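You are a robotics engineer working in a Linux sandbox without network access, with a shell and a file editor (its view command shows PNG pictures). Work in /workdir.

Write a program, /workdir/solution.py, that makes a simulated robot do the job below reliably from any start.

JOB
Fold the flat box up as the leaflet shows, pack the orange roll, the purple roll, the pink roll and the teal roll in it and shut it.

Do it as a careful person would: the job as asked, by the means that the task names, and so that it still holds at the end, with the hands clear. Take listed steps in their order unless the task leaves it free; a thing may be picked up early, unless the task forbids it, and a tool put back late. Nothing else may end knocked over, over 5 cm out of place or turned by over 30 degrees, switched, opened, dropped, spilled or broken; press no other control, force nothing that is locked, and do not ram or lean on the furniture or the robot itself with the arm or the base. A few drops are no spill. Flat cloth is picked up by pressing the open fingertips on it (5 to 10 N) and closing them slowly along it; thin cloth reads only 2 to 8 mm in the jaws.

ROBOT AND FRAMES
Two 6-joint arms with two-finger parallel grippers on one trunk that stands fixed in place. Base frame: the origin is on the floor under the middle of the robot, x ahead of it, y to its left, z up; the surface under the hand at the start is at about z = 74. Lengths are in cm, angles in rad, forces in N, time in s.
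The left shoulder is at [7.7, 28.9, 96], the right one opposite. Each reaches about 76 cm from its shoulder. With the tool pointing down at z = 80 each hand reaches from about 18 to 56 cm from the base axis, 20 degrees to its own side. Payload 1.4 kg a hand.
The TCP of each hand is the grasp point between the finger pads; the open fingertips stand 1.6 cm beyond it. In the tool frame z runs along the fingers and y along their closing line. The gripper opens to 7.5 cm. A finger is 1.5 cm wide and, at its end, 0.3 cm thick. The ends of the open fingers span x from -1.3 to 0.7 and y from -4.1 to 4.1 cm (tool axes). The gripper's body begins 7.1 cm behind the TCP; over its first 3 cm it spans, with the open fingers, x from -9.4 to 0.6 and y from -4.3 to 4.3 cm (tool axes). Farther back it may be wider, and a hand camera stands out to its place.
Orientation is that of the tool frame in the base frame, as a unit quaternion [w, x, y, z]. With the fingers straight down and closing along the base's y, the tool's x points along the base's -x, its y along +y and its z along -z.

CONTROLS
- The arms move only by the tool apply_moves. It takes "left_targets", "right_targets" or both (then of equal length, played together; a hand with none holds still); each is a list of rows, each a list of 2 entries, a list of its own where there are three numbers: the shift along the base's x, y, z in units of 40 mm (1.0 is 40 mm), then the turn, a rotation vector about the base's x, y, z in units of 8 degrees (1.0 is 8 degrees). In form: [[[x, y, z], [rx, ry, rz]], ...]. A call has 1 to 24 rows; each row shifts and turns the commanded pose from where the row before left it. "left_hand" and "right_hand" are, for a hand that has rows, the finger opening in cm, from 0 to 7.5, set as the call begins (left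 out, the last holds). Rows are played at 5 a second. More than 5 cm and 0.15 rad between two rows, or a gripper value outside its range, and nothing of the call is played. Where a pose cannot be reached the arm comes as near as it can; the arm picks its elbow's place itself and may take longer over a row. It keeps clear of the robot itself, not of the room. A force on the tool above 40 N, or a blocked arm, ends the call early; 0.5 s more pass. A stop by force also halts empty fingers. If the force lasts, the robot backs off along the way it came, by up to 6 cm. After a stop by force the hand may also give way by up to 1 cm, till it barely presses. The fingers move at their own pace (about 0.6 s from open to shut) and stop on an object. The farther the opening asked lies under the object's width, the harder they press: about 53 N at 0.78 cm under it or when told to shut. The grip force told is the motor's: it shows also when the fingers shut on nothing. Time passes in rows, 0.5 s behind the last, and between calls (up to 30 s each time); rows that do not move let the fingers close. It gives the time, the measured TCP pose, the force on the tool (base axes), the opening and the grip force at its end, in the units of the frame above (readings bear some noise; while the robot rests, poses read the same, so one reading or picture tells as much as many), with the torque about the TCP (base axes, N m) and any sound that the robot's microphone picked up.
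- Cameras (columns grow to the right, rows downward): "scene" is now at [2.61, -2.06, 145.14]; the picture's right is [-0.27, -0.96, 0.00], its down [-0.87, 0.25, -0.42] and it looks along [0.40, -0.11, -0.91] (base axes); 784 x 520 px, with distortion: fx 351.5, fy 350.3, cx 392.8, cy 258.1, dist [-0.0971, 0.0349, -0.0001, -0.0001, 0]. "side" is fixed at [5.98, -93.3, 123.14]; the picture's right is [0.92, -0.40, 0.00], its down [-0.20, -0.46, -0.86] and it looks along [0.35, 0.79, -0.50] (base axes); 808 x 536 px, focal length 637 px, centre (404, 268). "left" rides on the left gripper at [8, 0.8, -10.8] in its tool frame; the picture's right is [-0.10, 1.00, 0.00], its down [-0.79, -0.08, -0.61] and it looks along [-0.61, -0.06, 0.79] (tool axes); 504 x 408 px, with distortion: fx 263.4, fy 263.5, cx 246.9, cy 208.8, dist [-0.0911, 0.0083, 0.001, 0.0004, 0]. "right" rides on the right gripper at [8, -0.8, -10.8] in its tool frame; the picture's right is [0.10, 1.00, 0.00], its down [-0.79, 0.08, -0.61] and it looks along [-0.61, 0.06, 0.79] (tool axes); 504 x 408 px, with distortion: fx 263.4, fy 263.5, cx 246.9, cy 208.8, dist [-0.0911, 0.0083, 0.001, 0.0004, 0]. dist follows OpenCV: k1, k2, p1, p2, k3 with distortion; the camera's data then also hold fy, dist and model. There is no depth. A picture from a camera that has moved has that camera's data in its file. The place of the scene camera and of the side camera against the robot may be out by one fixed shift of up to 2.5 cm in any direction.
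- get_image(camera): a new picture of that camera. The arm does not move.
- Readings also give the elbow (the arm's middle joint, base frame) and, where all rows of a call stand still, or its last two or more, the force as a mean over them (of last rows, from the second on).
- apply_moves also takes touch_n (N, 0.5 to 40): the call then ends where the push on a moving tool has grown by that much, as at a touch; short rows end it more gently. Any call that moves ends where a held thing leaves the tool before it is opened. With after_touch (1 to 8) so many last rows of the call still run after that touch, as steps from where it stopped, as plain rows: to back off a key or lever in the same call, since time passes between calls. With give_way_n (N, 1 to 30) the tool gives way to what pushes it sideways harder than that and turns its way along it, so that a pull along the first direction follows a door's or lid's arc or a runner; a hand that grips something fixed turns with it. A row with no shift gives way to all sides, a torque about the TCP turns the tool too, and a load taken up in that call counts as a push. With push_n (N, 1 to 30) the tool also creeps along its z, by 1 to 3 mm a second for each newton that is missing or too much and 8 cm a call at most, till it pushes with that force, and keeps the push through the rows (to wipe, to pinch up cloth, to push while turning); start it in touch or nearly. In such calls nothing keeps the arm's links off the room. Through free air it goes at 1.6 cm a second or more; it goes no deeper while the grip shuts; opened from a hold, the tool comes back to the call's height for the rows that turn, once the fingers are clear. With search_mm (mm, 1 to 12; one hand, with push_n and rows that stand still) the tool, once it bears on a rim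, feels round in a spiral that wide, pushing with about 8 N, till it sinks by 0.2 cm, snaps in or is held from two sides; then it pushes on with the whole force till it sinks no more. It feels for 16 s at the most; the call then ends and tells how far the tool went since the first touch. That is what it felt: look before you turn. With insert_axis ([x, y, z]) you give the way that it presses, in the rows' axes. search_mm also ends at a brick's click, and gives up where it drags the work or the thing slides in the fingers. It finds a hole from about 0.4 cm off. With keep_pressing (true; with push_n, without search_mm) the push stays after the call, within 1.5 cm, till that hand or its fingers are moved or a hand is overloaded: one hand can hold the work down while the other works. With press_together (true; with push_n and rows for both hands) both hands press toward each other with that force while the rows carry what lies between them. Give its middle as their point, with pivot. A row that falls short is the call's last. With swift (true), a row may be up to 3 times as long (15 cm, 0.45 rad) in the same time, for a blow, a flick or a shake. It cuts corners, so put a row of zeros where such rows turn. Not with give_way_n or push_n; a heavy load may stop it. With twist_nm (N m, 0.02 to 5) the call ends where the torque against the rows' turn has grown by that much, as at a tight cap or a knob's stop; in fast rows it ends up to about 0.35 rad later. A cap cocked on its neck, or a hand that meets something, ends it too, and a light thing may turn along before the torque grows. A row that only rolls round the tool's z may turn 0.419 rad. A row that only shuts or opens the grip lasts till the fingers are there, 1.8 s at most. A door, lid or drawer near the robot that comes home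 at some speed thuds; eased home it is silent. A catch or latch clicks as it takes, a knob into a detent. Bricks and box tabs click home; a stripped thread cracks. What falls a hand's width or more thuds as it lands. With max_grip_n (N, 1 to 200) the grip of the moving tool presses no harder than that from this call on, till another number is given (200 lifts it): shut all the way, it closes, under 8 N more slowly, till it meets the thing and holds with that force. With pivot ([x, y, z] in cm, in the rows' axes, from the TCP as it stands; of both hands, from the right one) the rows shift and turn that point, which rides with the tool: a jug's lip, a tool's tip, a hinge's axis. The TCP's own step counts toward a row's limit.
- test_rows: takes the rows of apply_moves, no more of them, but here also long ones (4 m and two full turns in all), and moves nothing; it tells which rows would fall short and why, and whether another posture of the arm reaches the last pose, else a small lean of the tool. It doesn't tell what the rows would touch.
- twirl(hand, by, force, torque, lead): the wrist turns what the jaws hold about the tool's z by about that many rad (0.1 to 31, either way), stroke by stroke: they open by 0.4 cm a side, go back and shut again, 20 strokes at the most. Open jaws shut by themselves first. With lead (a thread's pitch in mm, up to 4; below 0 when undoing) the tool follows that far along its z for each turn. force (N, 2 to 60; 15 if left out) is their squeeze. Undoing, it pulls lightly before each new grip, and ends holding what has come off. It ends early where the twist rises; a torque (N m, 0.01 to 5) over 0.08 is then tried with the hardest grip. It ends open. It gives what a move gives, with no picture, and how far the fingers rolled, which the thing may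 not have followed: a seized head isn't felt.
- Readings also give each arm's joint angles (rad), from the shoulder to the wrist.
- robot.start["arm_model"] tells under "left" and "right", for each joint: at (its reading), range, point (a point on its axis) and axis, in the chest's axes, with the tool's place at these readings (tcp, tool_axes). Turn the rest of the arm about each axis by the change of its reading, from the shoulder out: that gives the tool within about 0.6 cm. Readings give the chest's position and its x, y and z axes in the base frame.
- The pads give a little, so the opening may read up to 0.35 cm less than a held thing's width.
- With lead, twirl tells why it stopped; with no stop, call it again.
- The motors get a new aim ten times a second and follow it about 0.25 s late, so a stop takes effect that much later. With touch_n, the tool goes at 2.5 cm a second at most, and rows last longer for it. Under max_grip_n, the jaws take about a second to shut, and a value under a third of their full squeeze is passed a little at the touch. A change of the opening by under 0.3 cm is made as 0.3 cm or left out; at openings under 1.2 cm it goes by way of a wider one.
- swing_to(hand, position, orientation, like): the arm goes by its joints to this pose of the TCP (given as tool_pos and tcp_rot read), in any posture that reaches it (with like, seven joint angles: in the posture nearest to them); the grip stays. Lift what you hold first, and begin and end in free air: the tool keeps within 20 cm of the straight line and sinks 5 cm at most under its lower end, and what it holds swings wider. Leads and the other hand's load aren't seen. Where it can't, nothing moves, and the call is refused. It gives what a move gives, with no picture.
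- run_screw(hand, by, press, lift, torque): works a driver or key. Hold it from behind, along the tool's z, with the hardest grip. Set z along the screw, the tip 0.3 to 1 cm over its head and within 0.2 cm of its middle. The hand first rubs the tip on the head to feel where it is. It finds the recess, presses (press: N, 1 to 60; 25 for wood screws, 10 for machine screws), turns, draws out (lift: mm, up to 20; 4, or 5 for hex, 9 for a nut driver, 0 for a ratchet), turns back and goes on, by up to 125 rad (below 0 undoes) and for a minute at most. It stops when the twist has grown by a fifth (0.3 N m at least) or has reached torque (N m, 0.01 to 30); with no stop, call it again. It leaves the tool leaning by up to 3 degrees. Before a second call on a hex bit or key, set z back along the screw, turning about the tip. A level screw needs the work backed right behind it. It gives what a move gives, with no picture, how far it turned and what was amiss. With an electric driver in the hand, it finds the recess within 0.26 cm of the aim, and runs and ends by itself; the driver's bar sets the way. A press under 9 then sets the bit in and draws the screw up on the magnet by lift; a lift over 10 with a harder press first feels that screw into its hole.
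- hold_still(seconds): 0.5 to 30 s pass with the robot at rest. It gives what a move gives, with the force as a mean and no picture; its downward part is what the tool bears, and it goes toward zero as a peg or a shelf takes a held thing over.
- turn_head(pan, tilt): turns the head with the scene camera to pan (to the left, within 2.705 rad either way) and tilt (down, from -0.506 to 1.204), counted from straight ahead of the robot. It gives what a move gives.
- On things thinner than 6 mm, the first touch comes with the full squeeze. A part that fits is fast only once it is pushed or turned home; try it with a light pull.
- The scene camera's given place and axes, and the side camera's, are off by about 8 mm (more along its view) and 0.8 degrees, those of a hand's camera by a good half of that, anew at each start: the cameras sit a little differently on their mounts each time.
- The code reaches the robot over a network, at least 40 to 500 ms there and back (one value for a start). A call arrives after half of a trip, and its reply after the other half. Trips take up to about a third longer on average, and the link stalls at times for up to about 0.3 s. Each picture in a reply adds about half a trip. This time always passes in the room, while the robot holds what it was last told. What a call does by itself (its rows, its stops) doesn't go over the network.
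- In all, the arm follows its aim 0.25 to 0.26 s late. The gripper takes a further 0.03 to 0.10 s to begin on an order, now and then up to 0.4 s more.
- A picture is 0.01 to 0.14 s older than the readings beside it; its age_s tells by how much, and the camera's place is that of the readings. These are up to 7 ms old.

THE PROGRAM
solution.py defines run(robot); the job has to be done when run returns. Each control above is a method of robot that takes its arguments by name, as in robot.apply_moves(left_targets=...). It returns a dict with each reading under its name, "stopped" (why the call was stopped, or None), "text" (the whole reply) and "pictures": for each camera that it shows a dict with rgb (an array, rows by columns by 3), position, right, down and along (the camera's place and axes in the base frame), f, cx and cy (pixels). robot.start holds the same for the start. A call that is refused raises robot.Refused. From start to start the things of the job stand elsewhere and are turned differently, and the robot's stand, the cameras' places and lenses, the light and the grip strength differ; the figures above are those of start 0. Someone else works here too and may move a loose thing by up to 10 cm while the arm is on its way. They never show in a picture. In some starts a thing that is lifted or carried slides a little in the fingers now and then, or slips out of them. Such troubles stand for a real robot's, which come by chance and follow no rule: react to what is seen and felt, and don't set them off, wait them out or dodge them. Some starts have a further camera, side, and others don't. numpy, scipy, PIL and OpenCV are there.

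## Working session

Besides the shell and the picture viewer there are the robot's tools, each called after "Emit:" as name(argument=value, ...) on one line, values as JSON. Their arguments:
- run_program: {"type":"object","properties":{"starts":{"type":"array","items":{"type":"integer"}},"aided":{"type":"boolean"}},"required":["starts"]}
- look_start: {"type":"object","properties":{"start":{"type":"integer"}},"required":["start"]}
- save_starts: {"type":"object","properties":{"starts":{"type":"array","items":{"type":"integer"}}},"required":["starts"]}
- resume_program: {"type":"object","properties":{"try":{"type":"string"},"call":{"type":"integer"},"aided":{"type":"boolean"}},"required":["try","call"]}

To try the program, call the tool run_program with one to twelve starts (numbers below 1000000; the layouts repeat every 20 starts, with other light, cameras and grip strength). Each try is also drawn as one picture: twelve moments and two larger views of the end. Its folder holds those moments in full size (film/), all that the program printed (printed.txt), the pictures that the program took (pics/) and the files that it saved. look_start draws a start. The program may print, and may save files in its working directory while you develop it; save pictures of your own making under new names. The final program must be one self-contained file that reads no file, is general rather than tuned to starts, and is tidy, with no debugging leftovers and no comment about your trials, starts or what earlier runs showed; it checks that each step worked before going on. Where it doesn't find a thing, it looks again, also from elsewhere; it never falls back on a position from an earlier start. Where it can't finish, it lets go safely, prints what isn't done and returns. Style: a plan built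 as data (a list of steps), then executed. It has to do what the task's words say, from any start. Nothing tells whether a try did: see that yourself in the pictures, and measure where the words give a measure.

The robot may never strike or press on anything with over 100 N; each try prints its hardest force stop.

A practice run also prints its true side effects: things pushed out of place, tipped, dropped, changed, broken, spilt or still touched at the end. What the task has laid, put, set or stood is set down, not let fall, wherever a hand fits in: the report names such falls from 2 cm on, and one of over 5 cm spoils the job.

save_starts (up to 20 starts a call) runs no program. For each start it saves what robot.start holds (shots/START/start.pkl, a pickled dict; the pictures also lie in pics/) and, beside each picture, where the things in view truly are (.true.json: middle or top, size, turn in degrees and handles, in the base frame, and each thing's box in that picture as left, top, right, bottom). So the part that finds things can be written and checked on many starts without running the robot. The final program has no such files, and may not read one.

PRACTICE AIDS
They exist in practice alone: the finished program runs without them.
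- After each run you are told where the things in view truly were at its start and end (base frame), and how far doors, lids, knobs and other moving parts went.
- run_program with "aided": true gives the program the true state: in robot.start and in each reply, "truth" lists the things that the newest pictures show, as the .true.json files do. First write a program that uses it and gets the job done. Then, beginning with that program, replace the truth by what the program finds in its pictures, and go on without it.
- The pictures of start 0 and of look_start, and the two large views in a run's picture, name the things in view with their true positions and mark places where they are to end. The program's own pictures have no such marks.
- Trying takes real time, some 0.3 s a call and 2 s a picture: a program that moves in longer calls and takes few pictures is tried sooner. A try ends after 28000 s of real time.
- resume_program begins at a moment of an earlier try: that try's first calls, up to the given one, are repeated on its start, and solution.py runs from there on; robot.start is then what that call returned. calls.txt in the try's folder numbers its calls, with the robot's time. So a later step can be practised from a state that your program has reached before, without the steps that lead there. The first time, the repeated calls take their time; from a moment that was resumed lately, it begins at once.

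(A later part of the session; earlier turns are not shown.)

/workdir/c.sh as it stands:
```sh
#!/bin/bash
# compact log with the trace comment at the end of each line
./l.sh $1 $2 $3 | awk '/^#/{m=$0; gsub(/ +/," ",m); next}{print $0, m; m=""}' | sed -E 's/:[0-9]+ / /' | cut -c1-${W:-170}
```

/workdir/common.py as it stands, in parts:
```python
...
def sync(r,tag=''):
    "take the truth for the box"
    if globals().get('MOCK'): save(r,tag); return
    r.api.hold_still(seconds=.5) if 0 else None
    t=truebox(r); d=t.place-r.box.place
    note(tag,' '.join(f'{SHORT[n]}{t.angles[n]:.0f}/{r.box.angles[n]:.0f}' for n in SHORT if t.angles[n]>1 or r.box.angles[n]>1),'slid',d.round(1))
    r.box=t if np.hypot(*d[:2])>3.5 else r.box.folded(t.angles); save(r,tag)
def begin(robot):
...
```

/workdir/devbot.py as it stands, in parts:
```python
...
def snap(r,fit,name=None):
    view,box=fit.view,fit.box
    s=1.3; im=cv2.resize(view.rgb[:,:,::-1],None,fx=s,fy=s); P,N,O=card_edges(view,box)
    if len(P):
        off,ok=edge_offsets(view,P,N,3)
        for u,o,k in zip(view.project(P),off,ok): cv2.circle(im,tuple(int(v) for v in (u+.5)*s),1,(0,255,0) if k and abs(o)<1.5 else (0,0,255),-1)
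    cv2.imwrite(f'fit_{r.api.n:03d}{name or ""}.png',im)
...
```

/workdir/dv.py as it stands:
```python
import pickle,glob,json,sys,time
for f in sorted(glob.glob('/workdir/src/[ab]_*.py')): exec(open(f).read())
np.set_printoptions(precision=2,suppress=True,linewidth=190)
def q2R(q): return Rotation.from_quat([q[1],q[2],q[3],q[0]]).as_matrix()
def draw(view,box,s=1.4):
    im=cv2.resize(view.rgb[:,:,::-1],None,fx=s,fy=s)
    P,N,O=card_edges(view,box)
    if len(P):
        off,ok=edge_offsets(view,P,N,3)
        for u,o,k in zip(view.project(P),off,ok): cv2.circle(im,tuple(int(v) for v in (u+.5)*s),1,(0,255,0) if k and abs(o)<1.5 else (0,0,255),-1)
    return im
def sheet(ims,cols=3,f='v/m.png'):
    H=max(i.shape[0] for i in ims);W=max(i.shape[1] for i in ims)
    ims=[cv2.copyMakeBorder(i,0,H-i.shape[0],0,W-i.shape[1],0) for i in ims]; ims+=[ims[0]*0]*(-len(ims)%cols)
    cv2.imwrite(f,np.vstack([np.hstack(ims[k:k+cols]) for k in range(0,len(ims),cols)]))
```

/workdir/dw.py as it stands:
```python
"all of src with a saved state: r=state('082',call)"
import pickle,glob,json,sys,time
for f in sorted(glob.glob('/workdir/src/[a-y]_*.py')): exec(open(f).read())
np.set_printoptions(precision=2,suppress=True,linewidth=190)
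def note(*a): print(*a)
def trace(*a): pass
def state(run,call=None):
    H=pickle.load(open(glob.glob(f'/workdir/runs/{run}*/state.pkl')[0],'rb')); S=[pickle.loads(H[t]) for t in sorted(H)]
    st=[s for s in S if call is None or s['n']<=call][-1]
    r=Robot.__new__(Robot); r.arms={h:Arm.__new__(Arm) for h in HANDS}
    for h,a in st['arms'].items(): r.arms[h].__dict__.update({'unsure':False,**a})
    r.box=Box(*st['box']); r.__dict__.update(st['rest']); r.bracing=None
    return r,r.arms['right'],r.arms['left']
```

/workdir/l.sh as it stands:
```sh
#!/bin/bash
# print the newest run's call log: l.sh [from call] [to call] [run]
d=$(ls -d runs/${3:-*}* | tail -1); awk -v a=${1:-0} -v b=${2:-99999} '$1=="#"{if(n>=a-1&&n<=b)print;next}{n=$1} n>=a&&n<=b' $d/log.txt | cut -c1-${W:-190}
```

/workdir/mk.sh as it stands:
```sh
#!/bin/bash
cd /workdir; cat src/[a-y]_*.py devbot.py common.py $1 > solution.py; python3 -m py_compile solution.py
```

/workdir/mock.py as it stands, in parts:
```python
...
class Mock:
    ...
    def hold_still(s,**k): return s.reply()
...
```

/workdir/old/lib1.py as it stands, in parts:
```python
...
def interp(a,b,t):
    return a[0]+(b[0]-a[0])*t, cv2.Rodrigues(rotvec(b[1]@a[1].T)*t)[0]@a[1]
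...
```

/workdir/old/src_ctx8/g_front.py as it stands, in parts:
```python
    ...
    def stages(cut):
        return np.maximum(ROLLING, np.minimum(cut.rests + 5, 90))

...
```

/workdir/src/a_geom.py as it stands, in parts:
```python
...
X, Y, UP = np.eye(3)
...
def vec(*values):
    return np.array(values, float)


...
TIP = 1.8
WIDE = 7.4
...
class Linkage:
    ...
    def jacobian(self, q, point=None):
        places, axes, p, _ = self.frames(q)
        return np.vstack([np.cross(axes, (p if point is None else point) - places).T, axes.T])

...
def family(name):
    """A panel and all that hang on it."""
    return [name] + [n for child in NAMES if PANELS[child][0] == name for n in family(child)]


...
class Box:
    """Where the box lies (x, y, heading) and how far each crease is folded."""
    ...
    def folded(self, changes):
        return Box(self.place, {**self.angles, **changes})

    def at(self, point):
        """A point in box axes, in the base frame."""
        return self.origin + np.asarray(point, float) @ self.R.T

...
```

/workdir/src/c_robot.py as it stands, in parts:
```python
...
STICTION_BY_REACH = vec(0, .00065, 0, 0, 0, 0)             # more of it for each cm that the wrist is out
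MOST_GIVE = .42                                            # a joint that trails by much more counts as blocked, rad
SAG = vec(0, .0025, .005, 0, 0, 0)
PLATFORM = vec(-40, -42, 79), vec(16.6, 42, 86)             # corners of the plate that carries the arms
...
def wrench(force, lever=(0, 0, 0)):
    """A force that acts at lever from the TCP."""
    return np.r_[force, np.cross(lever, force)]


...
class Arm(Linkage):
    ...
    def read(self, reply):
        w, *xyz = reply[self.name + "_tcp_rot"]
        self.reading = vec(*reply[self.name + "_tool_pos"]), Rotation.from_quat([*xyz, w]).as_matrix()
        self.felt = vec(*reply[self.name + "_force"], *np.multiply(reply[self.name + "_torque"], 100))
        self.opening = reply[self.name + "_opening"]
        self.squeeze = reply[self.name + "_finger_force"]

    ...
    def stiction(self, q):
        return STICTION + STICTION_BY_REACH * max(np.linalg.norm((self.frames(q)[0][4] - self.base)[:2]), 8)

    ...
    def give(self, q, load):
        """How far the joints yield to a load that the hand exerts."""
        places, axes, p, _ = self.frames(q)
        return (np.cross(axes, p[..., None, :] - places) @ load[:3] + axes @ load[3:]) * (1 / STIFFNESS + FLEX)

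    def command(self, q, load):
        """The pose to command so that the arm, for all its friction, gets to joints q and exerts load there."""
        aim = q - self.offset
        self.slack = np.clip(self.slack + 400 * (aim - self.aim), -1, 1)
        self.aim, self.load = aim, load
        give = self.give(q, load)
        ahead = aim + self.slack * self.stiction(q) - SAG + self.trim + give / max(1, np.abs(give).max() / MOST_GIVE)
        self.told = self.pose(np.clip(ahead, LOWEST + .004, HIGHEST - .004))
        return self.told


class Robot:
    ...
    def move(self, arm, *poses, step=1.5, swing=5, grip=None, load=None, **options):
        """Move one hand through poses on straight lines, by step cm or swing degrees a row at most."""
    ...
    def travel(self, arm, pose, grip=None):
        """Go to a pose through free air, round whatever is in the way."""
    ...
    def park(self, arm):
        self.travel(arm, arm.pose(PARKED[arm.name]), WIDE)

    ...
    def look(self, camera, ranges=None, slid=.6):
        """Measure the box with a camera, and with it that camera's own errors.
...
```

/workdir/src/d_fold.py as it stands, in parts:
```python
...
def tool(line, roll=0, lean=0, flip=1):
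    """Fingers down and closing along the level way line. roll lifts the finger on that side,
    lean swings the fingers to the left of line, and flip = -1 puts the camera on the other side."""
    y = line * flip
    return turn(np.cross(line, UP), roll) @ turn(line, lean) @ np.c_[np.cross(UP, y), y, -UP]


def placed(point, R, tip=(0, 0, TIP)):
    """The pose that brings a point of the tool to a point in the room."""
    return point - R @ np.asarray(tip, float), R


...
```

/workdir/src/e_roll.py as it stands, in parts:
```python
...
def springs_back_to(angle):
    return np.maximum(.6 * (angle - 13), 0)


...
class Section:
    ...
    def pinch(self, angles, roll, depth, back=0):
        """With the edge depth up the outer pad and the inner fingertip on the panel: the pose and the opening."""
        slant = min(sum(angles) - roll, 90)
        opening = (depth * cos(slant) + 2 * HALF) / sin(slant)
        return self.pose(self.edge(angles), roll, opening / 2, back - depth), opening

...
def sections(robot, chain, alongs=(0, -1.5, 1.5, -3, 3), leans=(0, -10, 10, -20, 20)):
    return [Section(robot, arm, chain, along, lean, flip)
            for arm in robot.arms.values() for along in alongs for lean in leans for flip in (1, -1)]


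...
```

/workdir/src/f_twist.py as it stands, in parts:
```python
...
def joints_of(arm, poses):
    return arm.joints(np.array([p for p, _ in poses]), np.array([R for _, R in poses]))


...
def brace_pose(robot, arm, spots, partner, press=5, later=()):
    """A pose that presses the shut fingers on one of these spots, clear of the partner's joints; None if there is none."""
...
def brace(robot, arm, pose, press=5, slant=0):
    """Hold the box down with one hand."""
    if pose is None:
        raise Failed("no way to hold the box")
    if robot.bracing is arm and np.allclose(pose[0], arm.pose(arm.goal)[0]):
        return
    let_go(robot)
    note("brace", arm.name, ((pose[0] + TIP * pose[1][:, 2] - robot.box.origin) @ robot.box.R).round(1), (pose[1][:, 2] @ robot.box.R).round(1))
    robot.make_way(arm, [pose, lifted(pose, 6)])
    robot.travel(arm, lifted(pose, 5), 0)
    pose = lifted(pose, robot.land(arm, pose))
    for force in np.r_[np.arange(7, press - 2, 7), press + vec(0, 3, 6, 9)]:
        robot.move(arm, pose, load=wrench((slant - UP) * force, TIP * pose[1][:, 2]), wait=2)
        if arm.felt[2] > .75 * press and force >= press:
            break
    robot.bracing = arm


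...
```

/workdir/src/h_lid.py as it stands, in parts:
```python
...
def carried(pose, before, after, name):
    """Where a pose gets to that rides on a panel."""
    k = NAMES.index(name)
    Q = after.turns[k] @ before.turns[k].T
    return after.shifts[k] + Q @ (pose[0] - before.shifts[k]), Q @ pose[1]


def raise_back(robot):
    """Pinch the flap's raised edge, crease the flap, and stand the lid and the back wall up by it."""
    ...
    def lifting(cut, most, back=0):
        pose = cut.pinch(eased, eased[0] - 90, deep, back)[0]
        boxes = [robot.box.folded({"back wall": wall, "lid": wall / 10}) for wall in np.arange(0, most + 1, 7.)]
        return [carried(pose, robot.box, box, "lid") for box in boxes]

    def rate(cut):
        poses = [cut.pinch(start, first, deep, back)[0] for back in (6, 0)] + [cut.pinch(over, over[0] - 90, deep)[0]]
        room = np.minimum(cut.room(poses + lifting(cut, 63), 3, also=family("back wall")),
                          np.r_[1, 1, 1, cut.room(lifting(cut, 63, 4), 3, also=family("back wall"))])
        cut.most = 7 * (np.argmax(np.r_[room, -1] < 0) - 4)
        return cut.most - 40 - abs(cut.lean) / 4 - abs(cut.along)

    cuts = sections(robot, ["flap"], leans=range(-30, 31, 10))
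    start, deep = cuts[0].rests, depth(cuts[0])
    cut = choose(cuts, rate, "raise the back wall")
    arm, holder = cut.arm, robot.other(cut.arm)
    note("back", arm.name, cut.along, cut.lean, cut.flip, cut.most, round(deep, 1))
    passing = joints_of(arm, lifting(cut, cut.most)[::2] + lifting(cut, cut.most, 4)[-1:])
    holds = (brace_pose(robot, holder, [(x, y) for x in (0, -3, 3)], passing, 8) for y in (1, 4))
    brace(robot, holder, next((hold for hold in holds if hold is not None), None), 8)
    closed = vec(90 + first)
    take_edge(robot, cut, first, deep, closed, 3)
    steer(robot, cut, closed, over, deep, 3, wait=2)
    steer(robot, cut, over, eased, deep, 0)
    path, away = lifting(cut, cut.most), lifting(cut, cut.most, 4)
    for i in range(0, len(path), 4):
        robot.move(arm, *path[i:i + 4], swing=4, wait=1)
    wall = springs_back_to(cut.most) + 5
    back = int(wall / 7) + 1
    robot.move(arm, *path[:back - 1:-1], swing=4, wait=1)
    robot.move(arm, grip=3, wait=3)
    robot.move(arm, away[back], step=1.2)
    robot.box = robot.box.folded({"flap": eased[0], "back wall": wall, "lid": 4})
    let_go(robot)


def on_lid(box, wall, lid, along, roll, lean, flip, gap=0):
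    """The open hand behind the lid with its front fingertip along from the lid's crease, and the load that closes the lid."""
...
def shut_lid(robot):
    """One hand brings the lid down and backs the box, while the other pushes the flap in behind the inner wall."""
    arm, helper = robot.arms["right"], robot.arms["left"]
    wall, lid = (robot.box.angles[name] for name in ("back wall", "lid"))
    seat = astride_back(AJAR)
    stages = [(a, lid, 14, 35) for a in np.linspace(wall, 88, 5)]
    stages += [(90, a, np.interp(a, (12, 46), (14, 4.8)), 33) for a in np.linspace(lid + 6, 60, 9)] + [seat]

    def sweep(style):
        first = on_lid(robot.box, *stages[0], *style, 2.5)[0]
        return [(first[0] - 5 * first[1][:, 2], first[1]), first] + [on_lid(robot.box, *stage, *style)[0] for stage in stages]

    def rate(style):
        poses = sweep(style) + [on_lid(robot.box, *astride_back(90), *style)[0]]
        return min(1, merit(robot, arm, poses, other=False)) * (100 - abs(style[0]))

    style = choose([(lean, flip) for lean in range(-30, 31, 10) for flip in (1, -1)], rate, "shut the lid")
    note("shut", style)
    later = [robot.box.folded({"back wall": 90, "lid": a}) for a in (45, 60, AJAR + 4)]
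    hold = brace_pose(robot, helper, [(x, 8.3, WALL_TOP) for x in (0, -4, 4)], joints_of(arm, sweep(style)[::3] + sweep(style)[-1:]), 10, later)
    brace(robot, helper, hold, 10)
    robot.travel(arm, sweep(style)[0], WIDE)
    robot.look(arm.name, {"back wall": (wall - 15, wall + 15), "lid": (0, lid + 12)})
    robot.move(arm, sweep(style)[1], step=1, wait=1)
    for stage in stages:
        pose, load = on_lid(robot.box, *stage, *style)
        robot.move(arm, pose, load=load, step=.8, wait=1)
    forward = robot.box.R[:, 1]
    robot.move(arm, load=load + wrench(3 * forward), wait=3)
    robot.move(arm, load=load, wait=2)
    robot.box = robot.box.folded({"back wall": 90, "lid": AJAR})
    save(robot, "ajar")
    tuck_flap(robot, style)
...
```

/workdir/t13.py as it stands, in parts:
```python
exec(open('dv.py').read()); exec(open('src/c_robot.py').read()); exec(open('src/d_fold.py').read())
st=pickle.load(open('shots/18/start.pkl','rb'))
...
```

View /workdir/runs/089_start18/film.png

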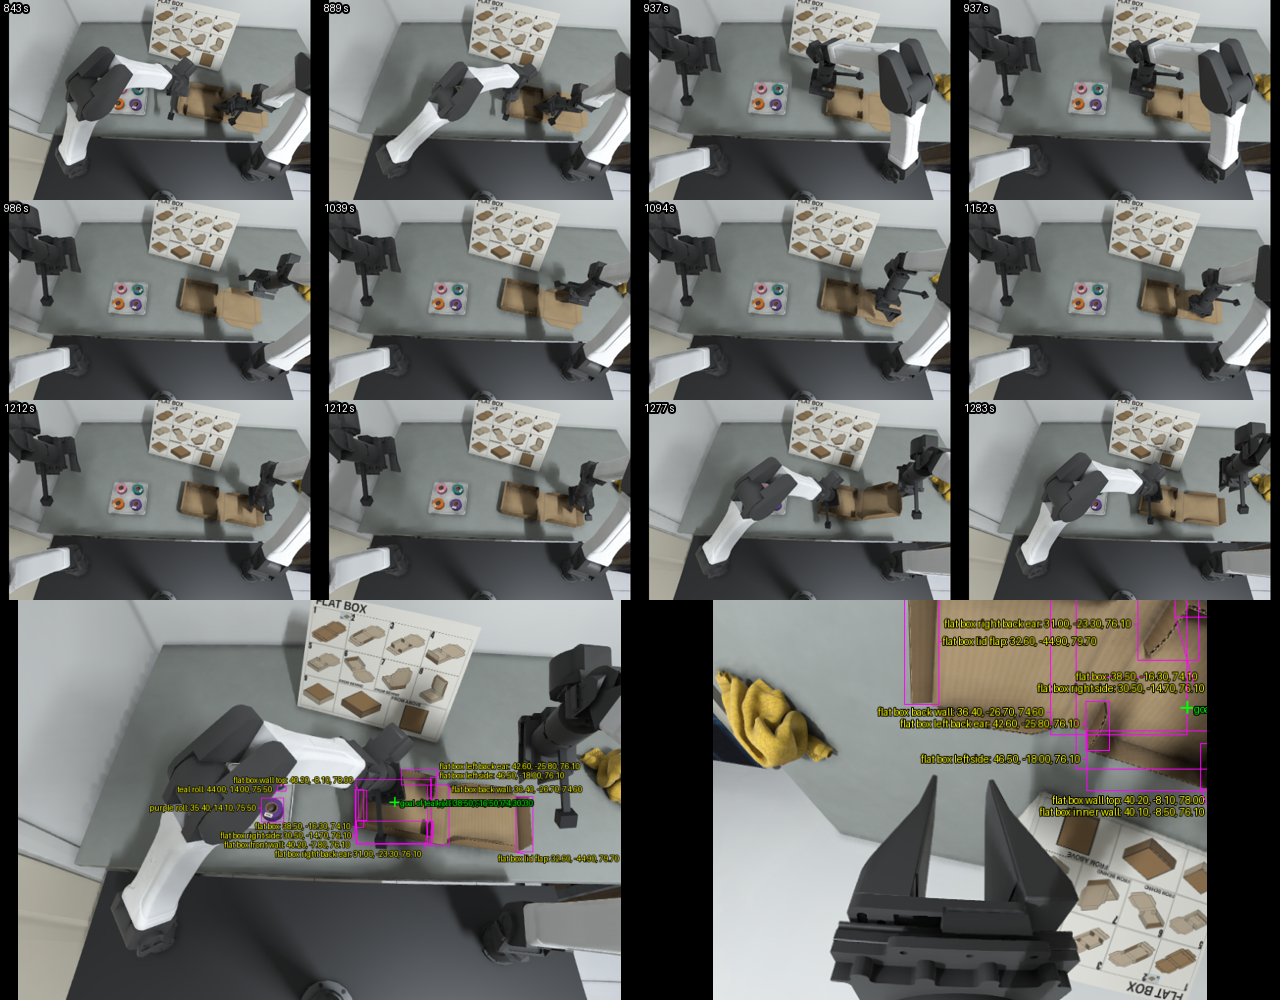

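```bash
cd /workdir; W=160 ./c.sh 578 586 089; python3 - <<'E'
import re
s=open('src/h_lid.py').read()
s=s.replace('"lid": wall / 10})','"lid": min(wall / 2, 12)})').replace("lifting(cut, 63)","lifting(cut, 84)").replace("lifting(cut, 63, 4)","lifting(cut, 84, 4)")
s=s.replace("""    wall = springs_back_to(cut.most) + 5
    back = int(wall / 7) + 1""","""    wall = springs_back_to(cut.most) - 5
    back = int(wall / 7)""")
open('src/h_lid.py','w').write(s)
E
cat > e38.py <<'E'
RESUME="089"
def run(robot):
    r,R,L=begin(robot)
    try:
        raise_back(r); sync(r,'back')
        shut_lid(r); sync(r,'shut')
        r.park(L); r.park(R); r.api.hold_still(seconds=3); sync(r,'end')
    except Failed as e: print('FAILED',e)
E
./mk.sh e38.py; time python3 mock.py 18 767 2>&1 | tail -30
```

```text
579 travel R24 e-0.8,-0.2,1.8 r0,2,0 F0,1,0 T-2,6,6 o7.4g0 | fs89 ns89 ffe90 nfe90 fbe86 nbe89 fw89 wt91 iw88 B37.9,-19.3,-9.0 
580 travel R3 e-0.6,-0.2,-0.4 r0,1,0 F1,0,1 T-2,-1,5 o7.4g0 |  
581 drag R8 e-1.4,-0.5,-0.2 r-1,3,-1 F-1,-2,10 T10,-28,1 o7.4g0 |  
582 drag R10 e0.0,0.0,-0.4 r0,1,-2 F-4,-4,5 T5,-5,-16 o7.4g0 |  B41.2,-17.1,-10.0 
583 drag R3 e-0.1,0.1,-0.4 r0,1,-1 F-3,-1,2 T7,-8,-7 o7.4g0 |  
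584 drag R9 e-0.2,0.2,-0.3 r0,1,0 F1,0,-2 T-3,-3,-5 o7.4g0 |  B41.1,-17.1,-9.0 
586 travel R15 e-0.5,-0.3,-0.4 r0,1,-1 F-4,1,-1 T2,-3,5 o7.4g0 |  # thumb ['far wing'] right 0 0 1 38.0 rest 1 inset 3.5 depth 0.0
back right -3 30 -1 70 1.1
FAILED no way to hold the box
real	0m4.323s
user	0m4.157s
sys	0m0.180s
```

```bash
cd /workdir; sed -i 's/lifting(cut, 84/lifting(cut, 63/g' src/h_lid.py; cat > e38.py <<'E'
RESUME="089"
def run(robot):
    r,R,L=begin(robot)
    try:
        shut_lid(r); sync(r,'shut')
        r.park(L); r.park(R); r.api.hold_still(seconds=3); sync(r,'end')
    except Failed as e: print('FAILED',e)
E
./mk.sh e38.py; time python3 mock.py 18 803 2>&1 | tail -30
```

```text
shut (0, 1)
brace left [0.  8.3 4.2] [ 0.1 -0.7 -0.7]
== ajar: call 837
tuck 68 56
== shut: call 861
== end: call 865
real	0m10.748s
user	0m17.482s
sys	0m1.214s
```

Emit:
resume_program(try="089_start18", call=803, aided=true)

```text
start 18: the program ran to its end; ended at 1307 s after 15 calls; force stops 0; side effects: roll box roll is still touched; picture: runs/090_start18/film.png
truly, at the start (base frame, cm): flat box middle [39.5, -10.4, 74.1], turned 173.0 degrees; orange roll middle [35.6, 22.7, 75.5], turned -141.0 degrees; flat box inside top [39.4, -10.5, 74.3], turned 173.0 degrees; purple roll middle [35.4, 14.1, 75.5], turned -106.0 degrees; pink roll middle [44.2, 22.6, 75.5], turned -71.0 degrees; teal roll middle [44.0, 14.0, 75.5], turned -36.0 degrees; flat box right side middle [29.4, -9.2, 74.1], turned to 0.0 degrees (shut 90.0, open 0.0); flat box right front ear middle [30.7, 1.5, 74.1], turned to 0.0 degrees (shut 90.0, open 0.0); label roll tray middle [39.8, 18.4, 74.6], turned -91.0 degrees; flat box right back ear middle [28.2, -19.7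, 74.1], turned to 0.0 degrees (shut 90.0, open 0.0); flat box front wall middle [40.7, 0.2, 74.1], turned to -0.0 degrees (shut 90.0, open 0.0); flat box wall top middle [40.9, 2.5, 74.1], turned to 0.0 degrees (shut 90.0, open 0.0); flat box back wall middle [38.2, -20.9, 74.1], turned to -0.0 degrees (shut 90.0, open 0.0); flat box inner wall middle [41.2, 4.7, 74.1], turned to 0.0 degrees (shut 90.0, open 0.0); flat box right lid wing middle [27.9, -30.2, 74.1], turned to 0.0 degrees (shut 90.0, open 0.0); flat box left side middle [49.5, -11.5, 74.1], turned to 0.0 degrees (shut 90.0, open 0.0)
truly, at the end (base frame, cm): flat box middle [38.4, -16.0, 74.2], turned 169.0 degrees; orange roll middle [35.6, 22.7, 75.5], turned -141.0 degrees; flat box inside top [38.4, -16.2, 74.3], turned 169.0 degrees; purple roll middle [35.4, 14.1, 75.5], turned -106.0 degrees; pink roll middle [44.2, 22.6, 75.5], turned -71.0 degrees; teal roll middle [44.0, 14.0, 75.5], turned -36.0 degrees; flat box wall top middle [40.0, -7.8, 78.0], turned to 90.9 degrees (shut 90.0, open 0.0); flat box front wall middle [40.1, -7.5, 76.1], turned to 89.2 degrees (shut 90.0, open 0.0); flat box inner wall middle [40.0, -8.2, 76.1], turned to 88.1 degrees (shut 90.0, open 0.0); flat box left front ear middle [45.7, -8.9, 76.1], turned to 89.5 degrees (shut 90.0, open 0.0); flat box lid flap middle [32.9, -44.7, 79.8], turned to 47.6 degrees (shut 90.0, open 0.0); flat box right front ear middle [34.4, -6.7, 76.1], turned to 89.5 degrees (shut 90.0, open 0.0); flat box left side middle [46.5, -17.6, 76.1], turned to 89.0 degrees (shut 90.0, open 0.0); flat box right side middle [30.4, -14.5, 76.1], turned to 89.0 degrees (shut 90.0, open 0.0); flat box lid middle [34.5, -36.1, 76.8], turned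 to -2.0 degrees (shut 90.0, open 0.0); flat box left lid wing middle [42.0, -37.5, 78.3], turned to 93.2 degrees (shut 90.0, open 0.0)
truly, parts that move: flat box right side turns from 90 (shut) to 0 (open) degrees: 0 at the start, 0 to 89 on the way, 89 at the end; flat box right front ear turns from 90 (shut) to 0 (open) degrees: 0 at the start, 0 to 89.5 on the way, 89.5 at the end; flat box right back ear turns from 90 (shut) to 0 (open) degrees: 0 at the start, 0 to 89.2 on the way, 89 at the end; flat box front wall turns from 90 (shut) to 0 (open) degrees: -0 at the start, -0 to 89.2 on the way, 89.2 at the end; flat box wall top turns from 90 (shut) to 0 (open) degrees: 0 at the start, 0 to 90.9 on the way, 90.9 at the end; flat box back wall turns from 90 (shut) to 0 (open) degrees: -0 at the start, -0.2 to 55 on the way, 13.9 at the end; flat box inner wall turns from 90 (shut) to 0 (open) degrees: 0 at the start, 0 to 88.1 on the way, 88.1 at the end; flat box right lid wing turns from 90 (shut) to 0 (open) degrees: 0 at the start, 0 to 172 on the way, 96.1 at the end
shut (0, 1)
brace left [0.  8.3 4.2] [ 0.1 -0.7 -0.7]
FAILED the box is not seen where it should be
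```

```bash
cd /workdir; ls runs/090*/ runs/090*/pics; cat lk.py; W=160 ./c.sh 803 820 090
```

```text
runs/090_start18/:
calls.txt
film
film.png
log.txt
look_818.pkl
pics
printed.txt
solution.py

runs/090_start18/pics:
886_right.json
886_right.png
# show a saved look with the believed box drawn: lk.py run call [call...]
from dv import *
ims=[]
for n in sys.argv[2:]:
    d,place,angles,prior,loose,ranges,true,fresh=pickle.load(open(glob.glob(f'runs/{sys.argv[1]}*/look_{int(n):03d}.pkl')[0],'rb'))
    v=View.__new__(View); v.__dict__.update(d); sm=cv2.GaussianBlur(v.rgb.astype(np.float32),(0,0),.7); v.brown,v.light=sm[...,0]-sm[...,2],sm.mean(-1)
    box=Box(place,angles); f=best_fit(v,box,prior,loose,ranges)
    print(n,f.agree,f.count,f.change[:3],np.degrees(f.change[3:]),{k:(round(f.box.angles[k]),round(true[k])) for k in list(loose)+list(ranges) if abs(f.box.angles[k]-true[k])>2.5})
    ims+=[draw(f.view,f.box,1.2)]
sheet(ims,min(2,len(ims)))
804 travel L10 e0.6,0.1,0.2 r0,0,1 F3,-1,-2 T2,-10,4 o0.0g8 | fs89 ns89 ffe90 nfe90 fbe86 nbe89 fw89 wt91 iw88 bw14 lid-2 fwg93 nwg96 flap57 B38.5,-16.3,-12 
805 land L10 e0.3,0.1,0.4 r0,0,1 F0,0,1 T8,-1,2 o0.0g8 |  
806 land L2 e0.3,0.1,0.3 r0,0,1 F0,0,2 T7,5,0 o0.0g9 |  
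807 land L2 e0.2,0.1,0.3 r0,1,1 F0,0,2 T8,2,0 o0.0g8 |  
808 land L2 e0.2,0.1,0.3 r0,1,1 F0,0,1 T6,0,2 o0.0g8 |  
809 land L2 e0.2,0.1,0.4 r0,1,1 F-1,1,2 T4,5,2 o0.0g9 |  
810 land L2 e0.3,-0.1,0.7 r0,0,0 F-1,1,2 T3,2,0 o0.0g8 |  
811 land L2 e0.4,-0.2,0.9 r-1,0,0 F-1,1,2 T5,-1,-2 o0.0g8 |  
812 brace L3 e0.5,-0.1,0.0 r0,0,1 F4,-3,3 T-12,-7,-6 o0.0g8 |  B38.5,-16.1,-11.0 
813 brace L3 e0.5,0.0,0.1 r0,-1,1 F4,-3,6 T-12,-8,-7 o0.0g8 d6/0.21/0.11 |  
814 brace L2 e0.6,-0.1,0.4 r0,-1,1 F5,-3,9 T-13,-2,-8 o0.0g8 d8/0.27/0.15 |  
815 brace L1 e0.5,0.0,0.2 r0,-1,1 F4,-3,9 T-16,0,-4 o0.0g8 d8/0.27/0.15 |  
816 travel R24 e-0.8,-0.2,0.1 r-1,1,0 F1,-1,6 T-24,-4,2 o7.4g0 |  
817 travel R1 e-0.8,-0.2,0.1 r-1,1,0 F0,-1,6 T-21,-3,2 o7.4g0 |  
```

```bash
cd /workdir; cat dv.py; python3 lk.py 090 818; ls v | tail -3
```

```text
import pickle,glob,json,sys,time
for f in sorted(glob.glob('/workdir/src/[ab]_*.py')): exec(open(f).read())
np.set_printoptions(precision=2,suppress=True,linewidth=190)
def q2R(q): return Rotation.from_quat([q[1],q[2],q[3],q[0]]).as_matrix()
def draw(view,box,s=1.4):
    im=cv2.resize(view.rgb[:,:,::-1],None,fx=s,fy=s)
    P,N,O=card_edges(view,box)
    if len(P):
        off,ok=edge_offsets(view,P,N,3)
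        for u,o,k in zip(view.project(P),off,ok): cv2.circle(im,tuple(int(v) for v in (u+.5)*s),1,(0,255,0) if k and abs(o)<1.5 else (0,0,255),-1)
    return im
def sheet(ims,cols=3,f='v/m.png'):
    H=max(i.shape[0] for i in ims);W=max(i.shape[1] for i in ims)
    ims=[cv2.copyMakeBorder(i,0,H-i.shape[0],0,W-i.shape[1],0) for i in ims]; ims+=[ims[0]*0]*(-len(ims)%cols)
    cv2.imwrite(f,np.vstack([np.hstack(ims[k:k+cols]) for k in range(0,len(ims),cols)]))
818 22 62 [2.24 1.48 0.02] [ 0.06 -0.04  2.23] {'near side': (94, 89), 'flap': (58, 48), 'back wall': (22, 14), 'lid': (18, -2)}
m.png
m0.png
m1.png
```

View /workdir/v/m.png

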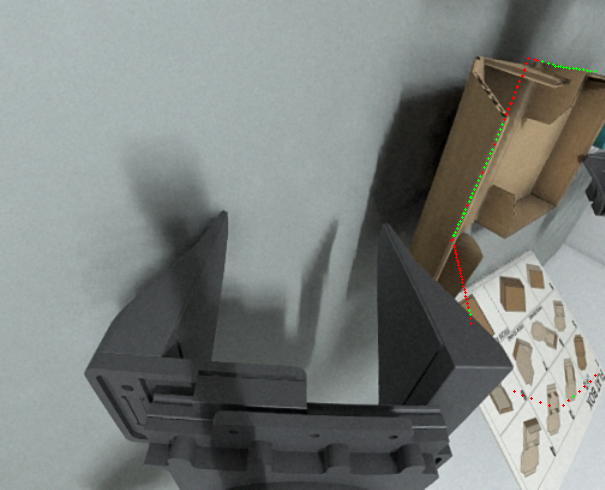

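```bash
cd /workdir; cat > t19.py <<'E'
from dw import *
r,R,L=state('089',767)
for place in [r.box.place,(40,-16,0),(36,-16,0),(36,-22,0),(40,-22,0),(40,-10,0),(38,-16,15),(40,-16,-25)]:
  r.box=Box(place,r.box.angles); out=[]
  for eased in (58,45):
    eased=vec(eased)
    def lifting(cut,most,back=0):
        pose = cut.pinch(eased, eased[0] - 90, 1.2, back)[0]
        boxes = [r.box.folded({"back wall": wall, "lid": min(wall / 2, 12)}) for wall in np.arange(0, most + 1, 7.)]
        return [carried(pose, r.box, box, "lid") for box in boxes]
    res=[]
    for cut in sections(r,['flap'],alongs=(0,-3,3),leans=range(-30,31,10)):
        if cut.arm is not R: continue
        poses = [cut.pinch(cut.rests, -21, 1.2, back)[0] for back in (6, 0)] + [cut.pinch(vec(100), 10, 1.2)[0]]
        room=cut.room(poses+lifting(cut,91),3,also=family('back wall'))
        most=7*(np.argmax(np.r_[room,-1]<0)-4)
        res.append((most-abs(cut.lean)/100,most,cut))
    res.sort(key=lambda x:-x[0])
    for _,most,cut in res[:1]:
        for m in range(most,40,-7):
            h=[brace_pose(r,L,[(x,y) for x in (0,-3,3)],joints_of(R,lifting(cut,m)[::2]+lifting(cut,m)[-1:]),8) for y in (1,4)]
            if any(x is not None for x in h): break
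        out.append((int(eased[0]),int(most),m,cut.lean,cut.along,cut.flip))
  print(np.round(place),out)
E
python3 t19.py
```

```text
[ 40. -16.  -9.] [(58, 77, 63, 30, -3, -1), (45, 84, 70, 30, -3, -1)]
[ 40 -16   0] [(58, 84, 63, 30, 0, -1), (45, 91, 70, 30, 0, -1)]
[ 36 -16   0] [(58, 84, 63, 30, -3, -1), (45, 91, 70, 30, -3, -1)]
[ 36 -22   0] [(58, 91, 63, 30, 0, -1), (45, 91, 70, 20, 0, -1)]
[ 40 -22   0] [(58, 91, 63, 30, 0, -1), (45, 91, 70, 20, 0, -1)]
[ 40 -10   0] [(58, 77, 63, 30, 0, -1), (45, 84, 70, 30, 0, -1)]
[ 38 -16  15] [(58, 91, 63, 30, 0, -1), (45, 91, 70, 30, 0, -1)]
[ 40 -16 -25] [(58, 42, 42, 0, -3, -1), (45, 49, 49, 0, -3, -1)]
```

```bash
cd /workdir; python3 - <<'E'
s=open('src/h_lid.py').read()
s=s.replace("""    robot.travel(arm, sweep(style)[0], WIDE)
    robot.look(arm.name, {"back wall": (wall - 15, wall + 15), "lid": (0, lid + 12)})
    robot.move(arm, sweep(style)[1], step=1, wait=1)
""","""    robot.travel(arm, placed(robot.box.at((0, -26, 19)), tool(robot.box.R[:, 1], 25, *style)), WIDE)
    snap(robot, robot.look(arm.name, {"back wall": (wall - 20, wall + 15), "lid": (lid - 12, lid + 12)}))
    robot.travel(arm, sweep(style)[0])
    robot.move(arm, sweep(style)[1], step=1, wait=1)
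""")
s=s.replace("""    stages = [(a, lid, 14, 35) for a in np.linspace(wall, 88, 5)]""","""    stages = [(a, lid, np.interp(a + lid, (15, 45), (15.2, 14)), 35) for a in np.linspace(wall - 8, 88, 7)]""")
s=s.replace("first = on_lid(robot.box, *stages[0], *style, 2.5)[0]","first = on_lid(robot.box, *stages[0], *style, .5)[0]")
s=s.replace('"back wall": wall, "lid": 4})','"back wall": wall, "lid": 6})')
open('src/h_lid.py','w').write(s)
E
cat > e38.py <<'E'
RESUME="089"
def run(robot):
    r,R,L=begin(robot)
    try:
        raise_back(r); sync(r,'back')
        shut_lid(r); sync(r,'shut')
        r.park(L); r.park(R); r.api.hold_still(seconds=3); sync(r,'end')
    except Failed as e: print('FAILED',e)
E
./mk.sh e38.py; time python3 mock.py 18 767 2>&1 | tail -30
```

```text
back right 0 20 -1 63 1.1
FAILED no way to hold the box
real	0m3.856s
user	0m3.720s
sys	0m0.193s
```

```bash
cd /workdir; python3 - <<'E'
s=open('src/h_lid.py').read()
old=s[s.index("    passing = joints_of(arm, lifting(cut, cut.most)"):s.index("    closed = vec(90 + first)")]
new="""    holds = ((most, brace_pose(robot, holder, [(x, y) for x in (0, -3, 3)], joints_of(arm, lifting(cut, most)[::-2] + lifting(cut, most - 28, 4)[-1:]), 8))
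             for most in range(cut.most, 42, -7) for y in (1, 4))
    cut.most, hold = next((pair for pair in holds if pair[1] is not None), (0, None))
    brace(robot, holder, hold, 8)
"""
s=s.replace(old,new)
open('src/h_lid.py','w').write(s)
E
./mk.sh e38.py; time python3 mock.py 18 767 2>&1 | tail -30
```

```text
back right 0 20 -1 63 1.1
brace left [0.  1.  0.3] [ 0.7 -0.3 -0.7]
== back: call 804
shut (0, 1)
brace left [0.  8.3 4.2] [ 0.2 -0.7 -0.7]
== ajar: call 840
tuck 68 58
== shut: call 864
== end: call 868
real	0m17.481s
user	0m26.416s
sys	0m1.693s
```

Emit:
resume_program(try="089_start18", call=767, aided=true)

```text
start 18: the program ran to its end; ended at 1240 s after 11 calls; force stops 0; side effects: roll box is still touched; picture: runs/091_start18/film.png
truly, at the start (base frame, cm): flat box middle [39.5, -10.4, 74.1], turned 173.0 degrees; orange roll middle [35.6, 22.7, 75.5], turned -141.0 degrees; flat box inside top [39.4, -10.5, 74.3], turned 173.0 degrees; purple roll middle [35.4, 14.1, 75.5], turned -106.0 degrees; pink roll middle [44.2, 22.6, 75.5], turned -71.0 degrees; teal roll middle [44.0, 14.0, 75.5], turned -36.0 degrees; flat box right side middle [29.4, -9.2, 74.1], turned to 0.0 degrees (shut 90.0, open 0.0); flat box right front ear middle [30.7, 1.5, 74.1], turned to 0.0 degrees (shut 90.0, open 0.0); label roll tray middle [39.8, 18.4, 74.6], turned -91.0 degrees; flat box right back ear middle [28.2, -19.7, 74.1], turned to 0.0 degrees (shut 90.0, open 0.0); flat box front wall middle [40.7, 0.2, 74.1], turned to -0.0 degrees (shut 90.0, open 0.0); flat box wall top middle [40.9, 2.5, 74.1], turned to 0.0 degrees (shut 90.0, open 0.0); flat box back wall middle [38.2, -20.9, 74.1], turned to -0.0 degrees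 (shut 90.0, open 0.0); flat box inner wall middle [41.2, 4.7, 74.1], turned to 0.0 degrees (shut 90.0, open 0.0); flat box right lid wing middle [27.9, -30.2, 74.1], turned to 0.0 degrees (shut 90.0, open 0.0); flat box left side middle [49.5, -11.5, 74.1], turned to 0.0 degrees (shut 90.0, open 0.0)
truly, at the end (base frame, cm): flat box middle [38.9, -16.5, 74.1], turned 169.0 degrees; orange roll middle [35.6, 22.7, 75.5], turned -141.0 degrees; flat box inside top [38.9, -16.6, 74.3], turned 169.0 degrees; purple roll middle [35.4, 14.1, 75.5], turned -106.0 degrees; pink roll middle [44.2, 22.6, 75.5], turned -71.0 degrees; teal roll middle [44.0, 14.0, 75.5], turned -36.0 degrees; flat box inner wall middle [40.4, -8.6, 76.1], turned to 88.1 degrees (shut 90.0, open 0.0); flat box right side middle [30.9, -15.0, 76.1], turned to 89.0 degrees (shut 90.0, open 0.0); flat box wall top middle [40.5, -8.3, 78.0], turned to 90.9 degrees (shut 90.0, open 0.0); flat box front wall middle [40.5, -7.9, 76.1], turned to 89.2 degrees (shut 90.0, open 0.0); flat box lid flap middle [33.3, -46.2, 74.6], turned to 19.1 degrees (shut 90.0, open 0.0); flat box left side middle [47.0, -18.0, 76.1], turned to 89.0 degrees (shut 90.0, open 0.0); flat box right front ear middle [34.8, -7.2, 76.1], turned to 89.5 degrees (shut 90.0, open 0.0); flat box right back ear middle [31.5, -23.6, 76.1], turned to 89.1 degrees (shut 90.0, open 0.0); flat box left back ear middle [43.2, -25.9, 76.1], turned to 86.5 degrees (shut 90.0, open 0.0); flat box back wall middle [36.9, -26.9, 74.1], turned to 0.0 degrees (shut 90.0, open 0.0)
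truly, parts that move: flat box right side turns from 90 (shut) to 0 (open) degrees: 0 at the start, 0 to 89 on the way, 89 at the end; flat box right front ear turns from 90 (shut) to 0 (open) degrees: 0 at the start, 0 to 89.5 on the way, 89.5 at the end; flat box right back ear turns from 90 (shut) to 0 (open) degrees: 0 at the start, 0 to 89.2 on the way, 89.1 at the end; flat box front wall turns from 90 (shut) to 0 (open) degrees: -0 at the start, -0 to 89.2 on the way, 89.2 at the end; flat box wall top turns from 90 (shut) to 0 (open) degrees: 0 at the start, 0 to 90.9 on the way, 90.9 at the end; flat box back wall turns from 90 (shut) to 0 (open) degrees: -0 at the start, -0.2 to 0.4 on the way, 0 at the end; flat box inner wall turns from 90 (shut) to 0 (open) degrees: 0 at the start, 0 to 88.1 on the way, 88.1 at the end; flat box right lid wing turns from 90 (shut) to 0 (open) degrees: 0 at the start, 0 to 172 on the way, 96.1 at the end
back right 0 20 -1 63 1.1
brace left [0.  1.  0.3] [ 0.7 -0.3 -0.7]
STOP 778 stopped in row 2 (left hand): the arm was blocked (hand on something outside); the commanded pose is now the m
FAILED stopped in row 2 (left hand): the arm was blocked (hand on something outside); the commanded pose is now the measured one
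```

```bash
cd /workdir; W=190 ./c.sh 767 780 091; echo; W=190 ./c.sh 767 780 089
```

```text
768 travel L24 e4.1,11.6,8.7 r9,2,2 F-4,2,-1 T8,6,-4 o0.0g8 d16/0.13/0.37 | fs89 ns89 ffe90 nfe90 fbe86 nbe89 fw89 wt91 iw88 fwg93 nwg96 flap19 B38.9,-16.5,-11.0 
769 travel L9 e-0.1,0.0,-0.2 r0,0,0 F0,1,1 T5,7,-10 o0.0g8 |  
770 land L10 e-0.1,-0.1,0.3 r0,0,0 F0,1,2 T5,9,-8 o0.0g9 |  
771 land L2 e-0.2,0.0,0.1 r1,1,0 F-1,2,1 T3,4,-11 o0.0g8 |  
772 land L2 e0.0,-0.2,0.4 r0,0,0 F-1,1,2 T2,2,-3 o0.0g8 |  
773 land L2 e0.0,-0.1,0.5 r0,0,0 F-3,3,3 T4,3,-4 o0.0g8 |  
774 land L2 e0.3,-0.4,0.8 r-1,-1,0 F-2,3,2 T8,2,-6 o0.0g8 |  
775 land L2 e0.4,-0.5,1.1 r-1,-1,0 F-3,3,3 T4,6,-9 o0.0g8 |  
776 brace L2 e0.1,-0.4,0.2 r0,0,0 F3,-2,2 T-4,-7,-4 o0.0g8 d8/0.24/0.15 |  
777 brace L1 e0.1,-0.4,0.4 r-1,0,0 F3,-2,6 T-3,-6,-6 o0.0g8 d8/0.23/0.14 |  
778 brace L2 e-0.1,0.0,0.1 r0,0,0 F-1,1,2 T7,1,0 o0.0g8 d11/0.34/0.21 |  

767 rise R5 e0.3,-0.7,-0.1 r-1,-1,-1 F0,0,-2 T-5,-2,-1 o7.4g0 |  
768 travel L24 e3.7,9.4,8.3 r6,-2,2 F-4,3,0 T10,-4,-1 o0.0g8 d14/0.13/0.29 |  # brace left [-3. 1. 0.3] [ 0.4 -0.4 -0.8]
769 travel L8 e-0.2,-0.1,-0.1 r0,0,0 F0,0,2 T6,-1,-4 o0.0g8 |  
770 land L10 e0.0,-0.2,0.5 r0,0,0 F0,-1,2 T4,4,1 o0.0g9 |  
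771 land L2 e0.0,-0.2,0.5 r0,0,0 F1,0,1 T7,-2,-3 o0.0g8 |  
772 land L2 e0.0,-0.2,0.5 r0,0,0 F1,0,3 T6,3,0 o0.0g8 |  
773 land L2 e0.0,-0.2,0.4 r0,0,0 F0,-1,2 T8,-1,0 o0.0g9 |  
774 land L2 e0.0,-0.2,0.6 r0,0,0 F0,0,2 T9,-1,-3 o0.0g8 |  
775 land L2 e0.1,-0.3,0.8 r0,0,0 F-1,1,4 T7,3,1 o0.0g9 |  
776 land L2 e0.2,-0.5,1.1 r-1,-1,0 F0,1,5 T6,1,-1 o0.0g8 |  
777 brace L3 e0.3,-0.6,0.5 r-1,-1,0 F4,-4,5 T-3,-7,2 o0.0g8 d7/0.20/0.13 |  
778 brace L2 e0.4,-0.7,0.5 r-1,-1,0 F5,-4,7 T-5,-3,-5 o0.0g8 d9/0.28/0.17 |  
779 brace L1 e0.2,-0.5,0.3 r-1,-1,0 F2,-3,7 T-8,-7,0 o0.0g8 d9/0.28/0.17 |  
780 travel R14 e-0.3,-0.3,-0.3 r-1,0,-1 F3,-3,-1 T-1,6,-7 o6.2g0 |  
```

```bash
cd /workdir; cat l.sh; for r in 082 083 085 086 087 088 089; do echo $r; grep -hE " d(9|1[0-9])/" runs/${r}*/log.txt | grep -v " travel" | awk '{for(i=1;i<=NF;i++) if($i ~ /^d[0-9]+\//) printf "%s %s %s %s; ", $1,$2,$3,$i}' | cut -c1-900; echo; grep -h STOP runs/${r}*/printed.txt | cut -c1-90; done
```

```text
#!/bin/bash
# print the newest run's call log: l.sh [from call] [to call] [run]
d=$(ls -d runs/${3:-*}* | tail -1); awk -v a=${1:-0} -v b=${2:-99999} '$1=="#"{if(n>=a-1&&n<=b)print;next}{n=$1} n>=a&&n<=b' $d/log.txt | cut -c1-${W:-190}
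082

083
447 fold:1038 R2 d9/0.28/0.16; 448 fold:1038 R2 d9/0.30/0.18; 469 fold:1038 R2 d9/0.26/0.15; 470 fold:1038 R2 d10/0.26/0.15; 471 fold:1038 R1 d10/0.31/0.20; 710 fold:1038 R1 d10/0.30/0.13; 711 fold:1038 R1 d11/0.35/0.17; 712 fold:1038 R1 d11/0.38/0.21; 

STOP 494 stopped in row 5 (left hand): the held thing left the tool; the commanded pose is
STOP 540 stopped in row 2 (left hand): the held thing left the tool; the commanded pose is
085

086
556 go:1354 L2 d10/0.24/0.13; 600 go:1354 L2 d10/0.22/0.13; 

STOP 546 stopped in row 2 (left hand): the held thing left the tool; the commanded pose is
STOP 591 stopped in row 2 (left hand): the held thing left the tool; the commanded pose is
087
533 go:1355 L2 d9/0.26/0.11; 534 go:1355 L2 d11/0.31/0.14; 535 go:1355 L2 d12/0.36/0.16; 536 go:1355 L2 d13/0.41/0.23; 

STOP 536 stopped in row 2 (left hand): the arm was blocked; the commanded pose is now the 
088
530 go:1356 L2 d9/0.27/0.16; 531 go:1356 L2 d9/0.22/0.12; 532 go:1356 L2 d10/0.25/0.13; 

STOP 535 stopped in row 2 (left hand): the held thing left the tool; the commanded pose is
STOP 540 stopped in row 2 (left hand): the held thing left the tool; the commanded pose is
089
603 fold:1040 R2 d9/0.28/0.12; 604 fold:1040 R2 d10/0.34/0.19; 644 flatten:1065 R2 d9/0.28/0.09; 645 flatten:1065 R1 d9/0.29/0.10; 646 flatten:1065 R2 d11/0.34/0.15; 647 flatten:1065 R2 d11/0.34/0.16; 648 flatten:1065 R2 d10/0.35/0.17; 649 flatten:1065 R2 d10/0.35/0.15; 650 flatten:1065 R2 d9/0.32/0.15; 778 brace:1178 L2 d9/0.28/0.17; 779 brace:1178 L1 d9/0.28/0.17; 
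```

```bash
cd /workdir; python3 - <<'E'
s=open('src/c_robot.py').read()
s=s.replace("""MOST_GIVE = .42                                            # a joint that trails by much more counts as blocked, rad
""","""MOST_GIVE, MOST_LEAD = .42, 9.3                             # an arm that trails by much more counts as blocked, rad and cm
""")
s=s.replace("""        give = self.give(q, load)
        ahead = aim + self.slack * self.stiction(q) - SAG + self.trim + give / max(1, np.abs(give).max() / MOST_GIVE)
""","""        lead = self.give(q, load) + self.slack * self.stiction(q)
        lead /= max(1, np.abs(lead).max() / MOST_GIVE, np.linalg.norm(self.jacobian(q)[:3] @ lead) / MOST_LEAD)
        ahead = aim + lead - SAG + self.trim
""")
open('src/c_robot.py','w').write(s)
s=open('src/f_twist.py').read()
s=s.replace("""    for force in np.r_[np.arange(7, press - 2, 7), press + vec(0, 3, 6, 9)]:
        robot.move(arm, pose, load=wrench((slant - UP) * force, TIP * pose[1][:, 2]), wait=2)
        if arm.felt[2] > .75 * press and force >= press:
            break
""","""    for force in np.r_[np.arange(7, press - 2, 7), press + vec(0, 3, 6, 9)]:
        robot.move(arm, pose, load=wrench((slant - UP) * force, TIP * pose[1][:, 2]), wait=2)
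        if force >= press and (arm.felt[2] > .75 * press or np.linalg.norm(arm.told[0] - pose[0]) > MOST_LEAD - 1.5):
            break
""")
open('src/f_twist.py','w').write(s)
E
./mk.sh e38.py; time python3 mock.py 18 767 2>&1 | tail -30
```

```text
back right 0 20 -1 63 1.1
brace left [0.  1.  0.3] [ 0.7 -0.3 -0.7]
== back: call 804
shut (0, 1)
brace left [0.  8.3 4.2] [ 0.2 -0.7 -0.7]
== ajar: call 840
tuck 68 58
== shut: call 864
== end: call 868
real	0m17.199s
user	0m25.357s
sys	0m1.757s
```

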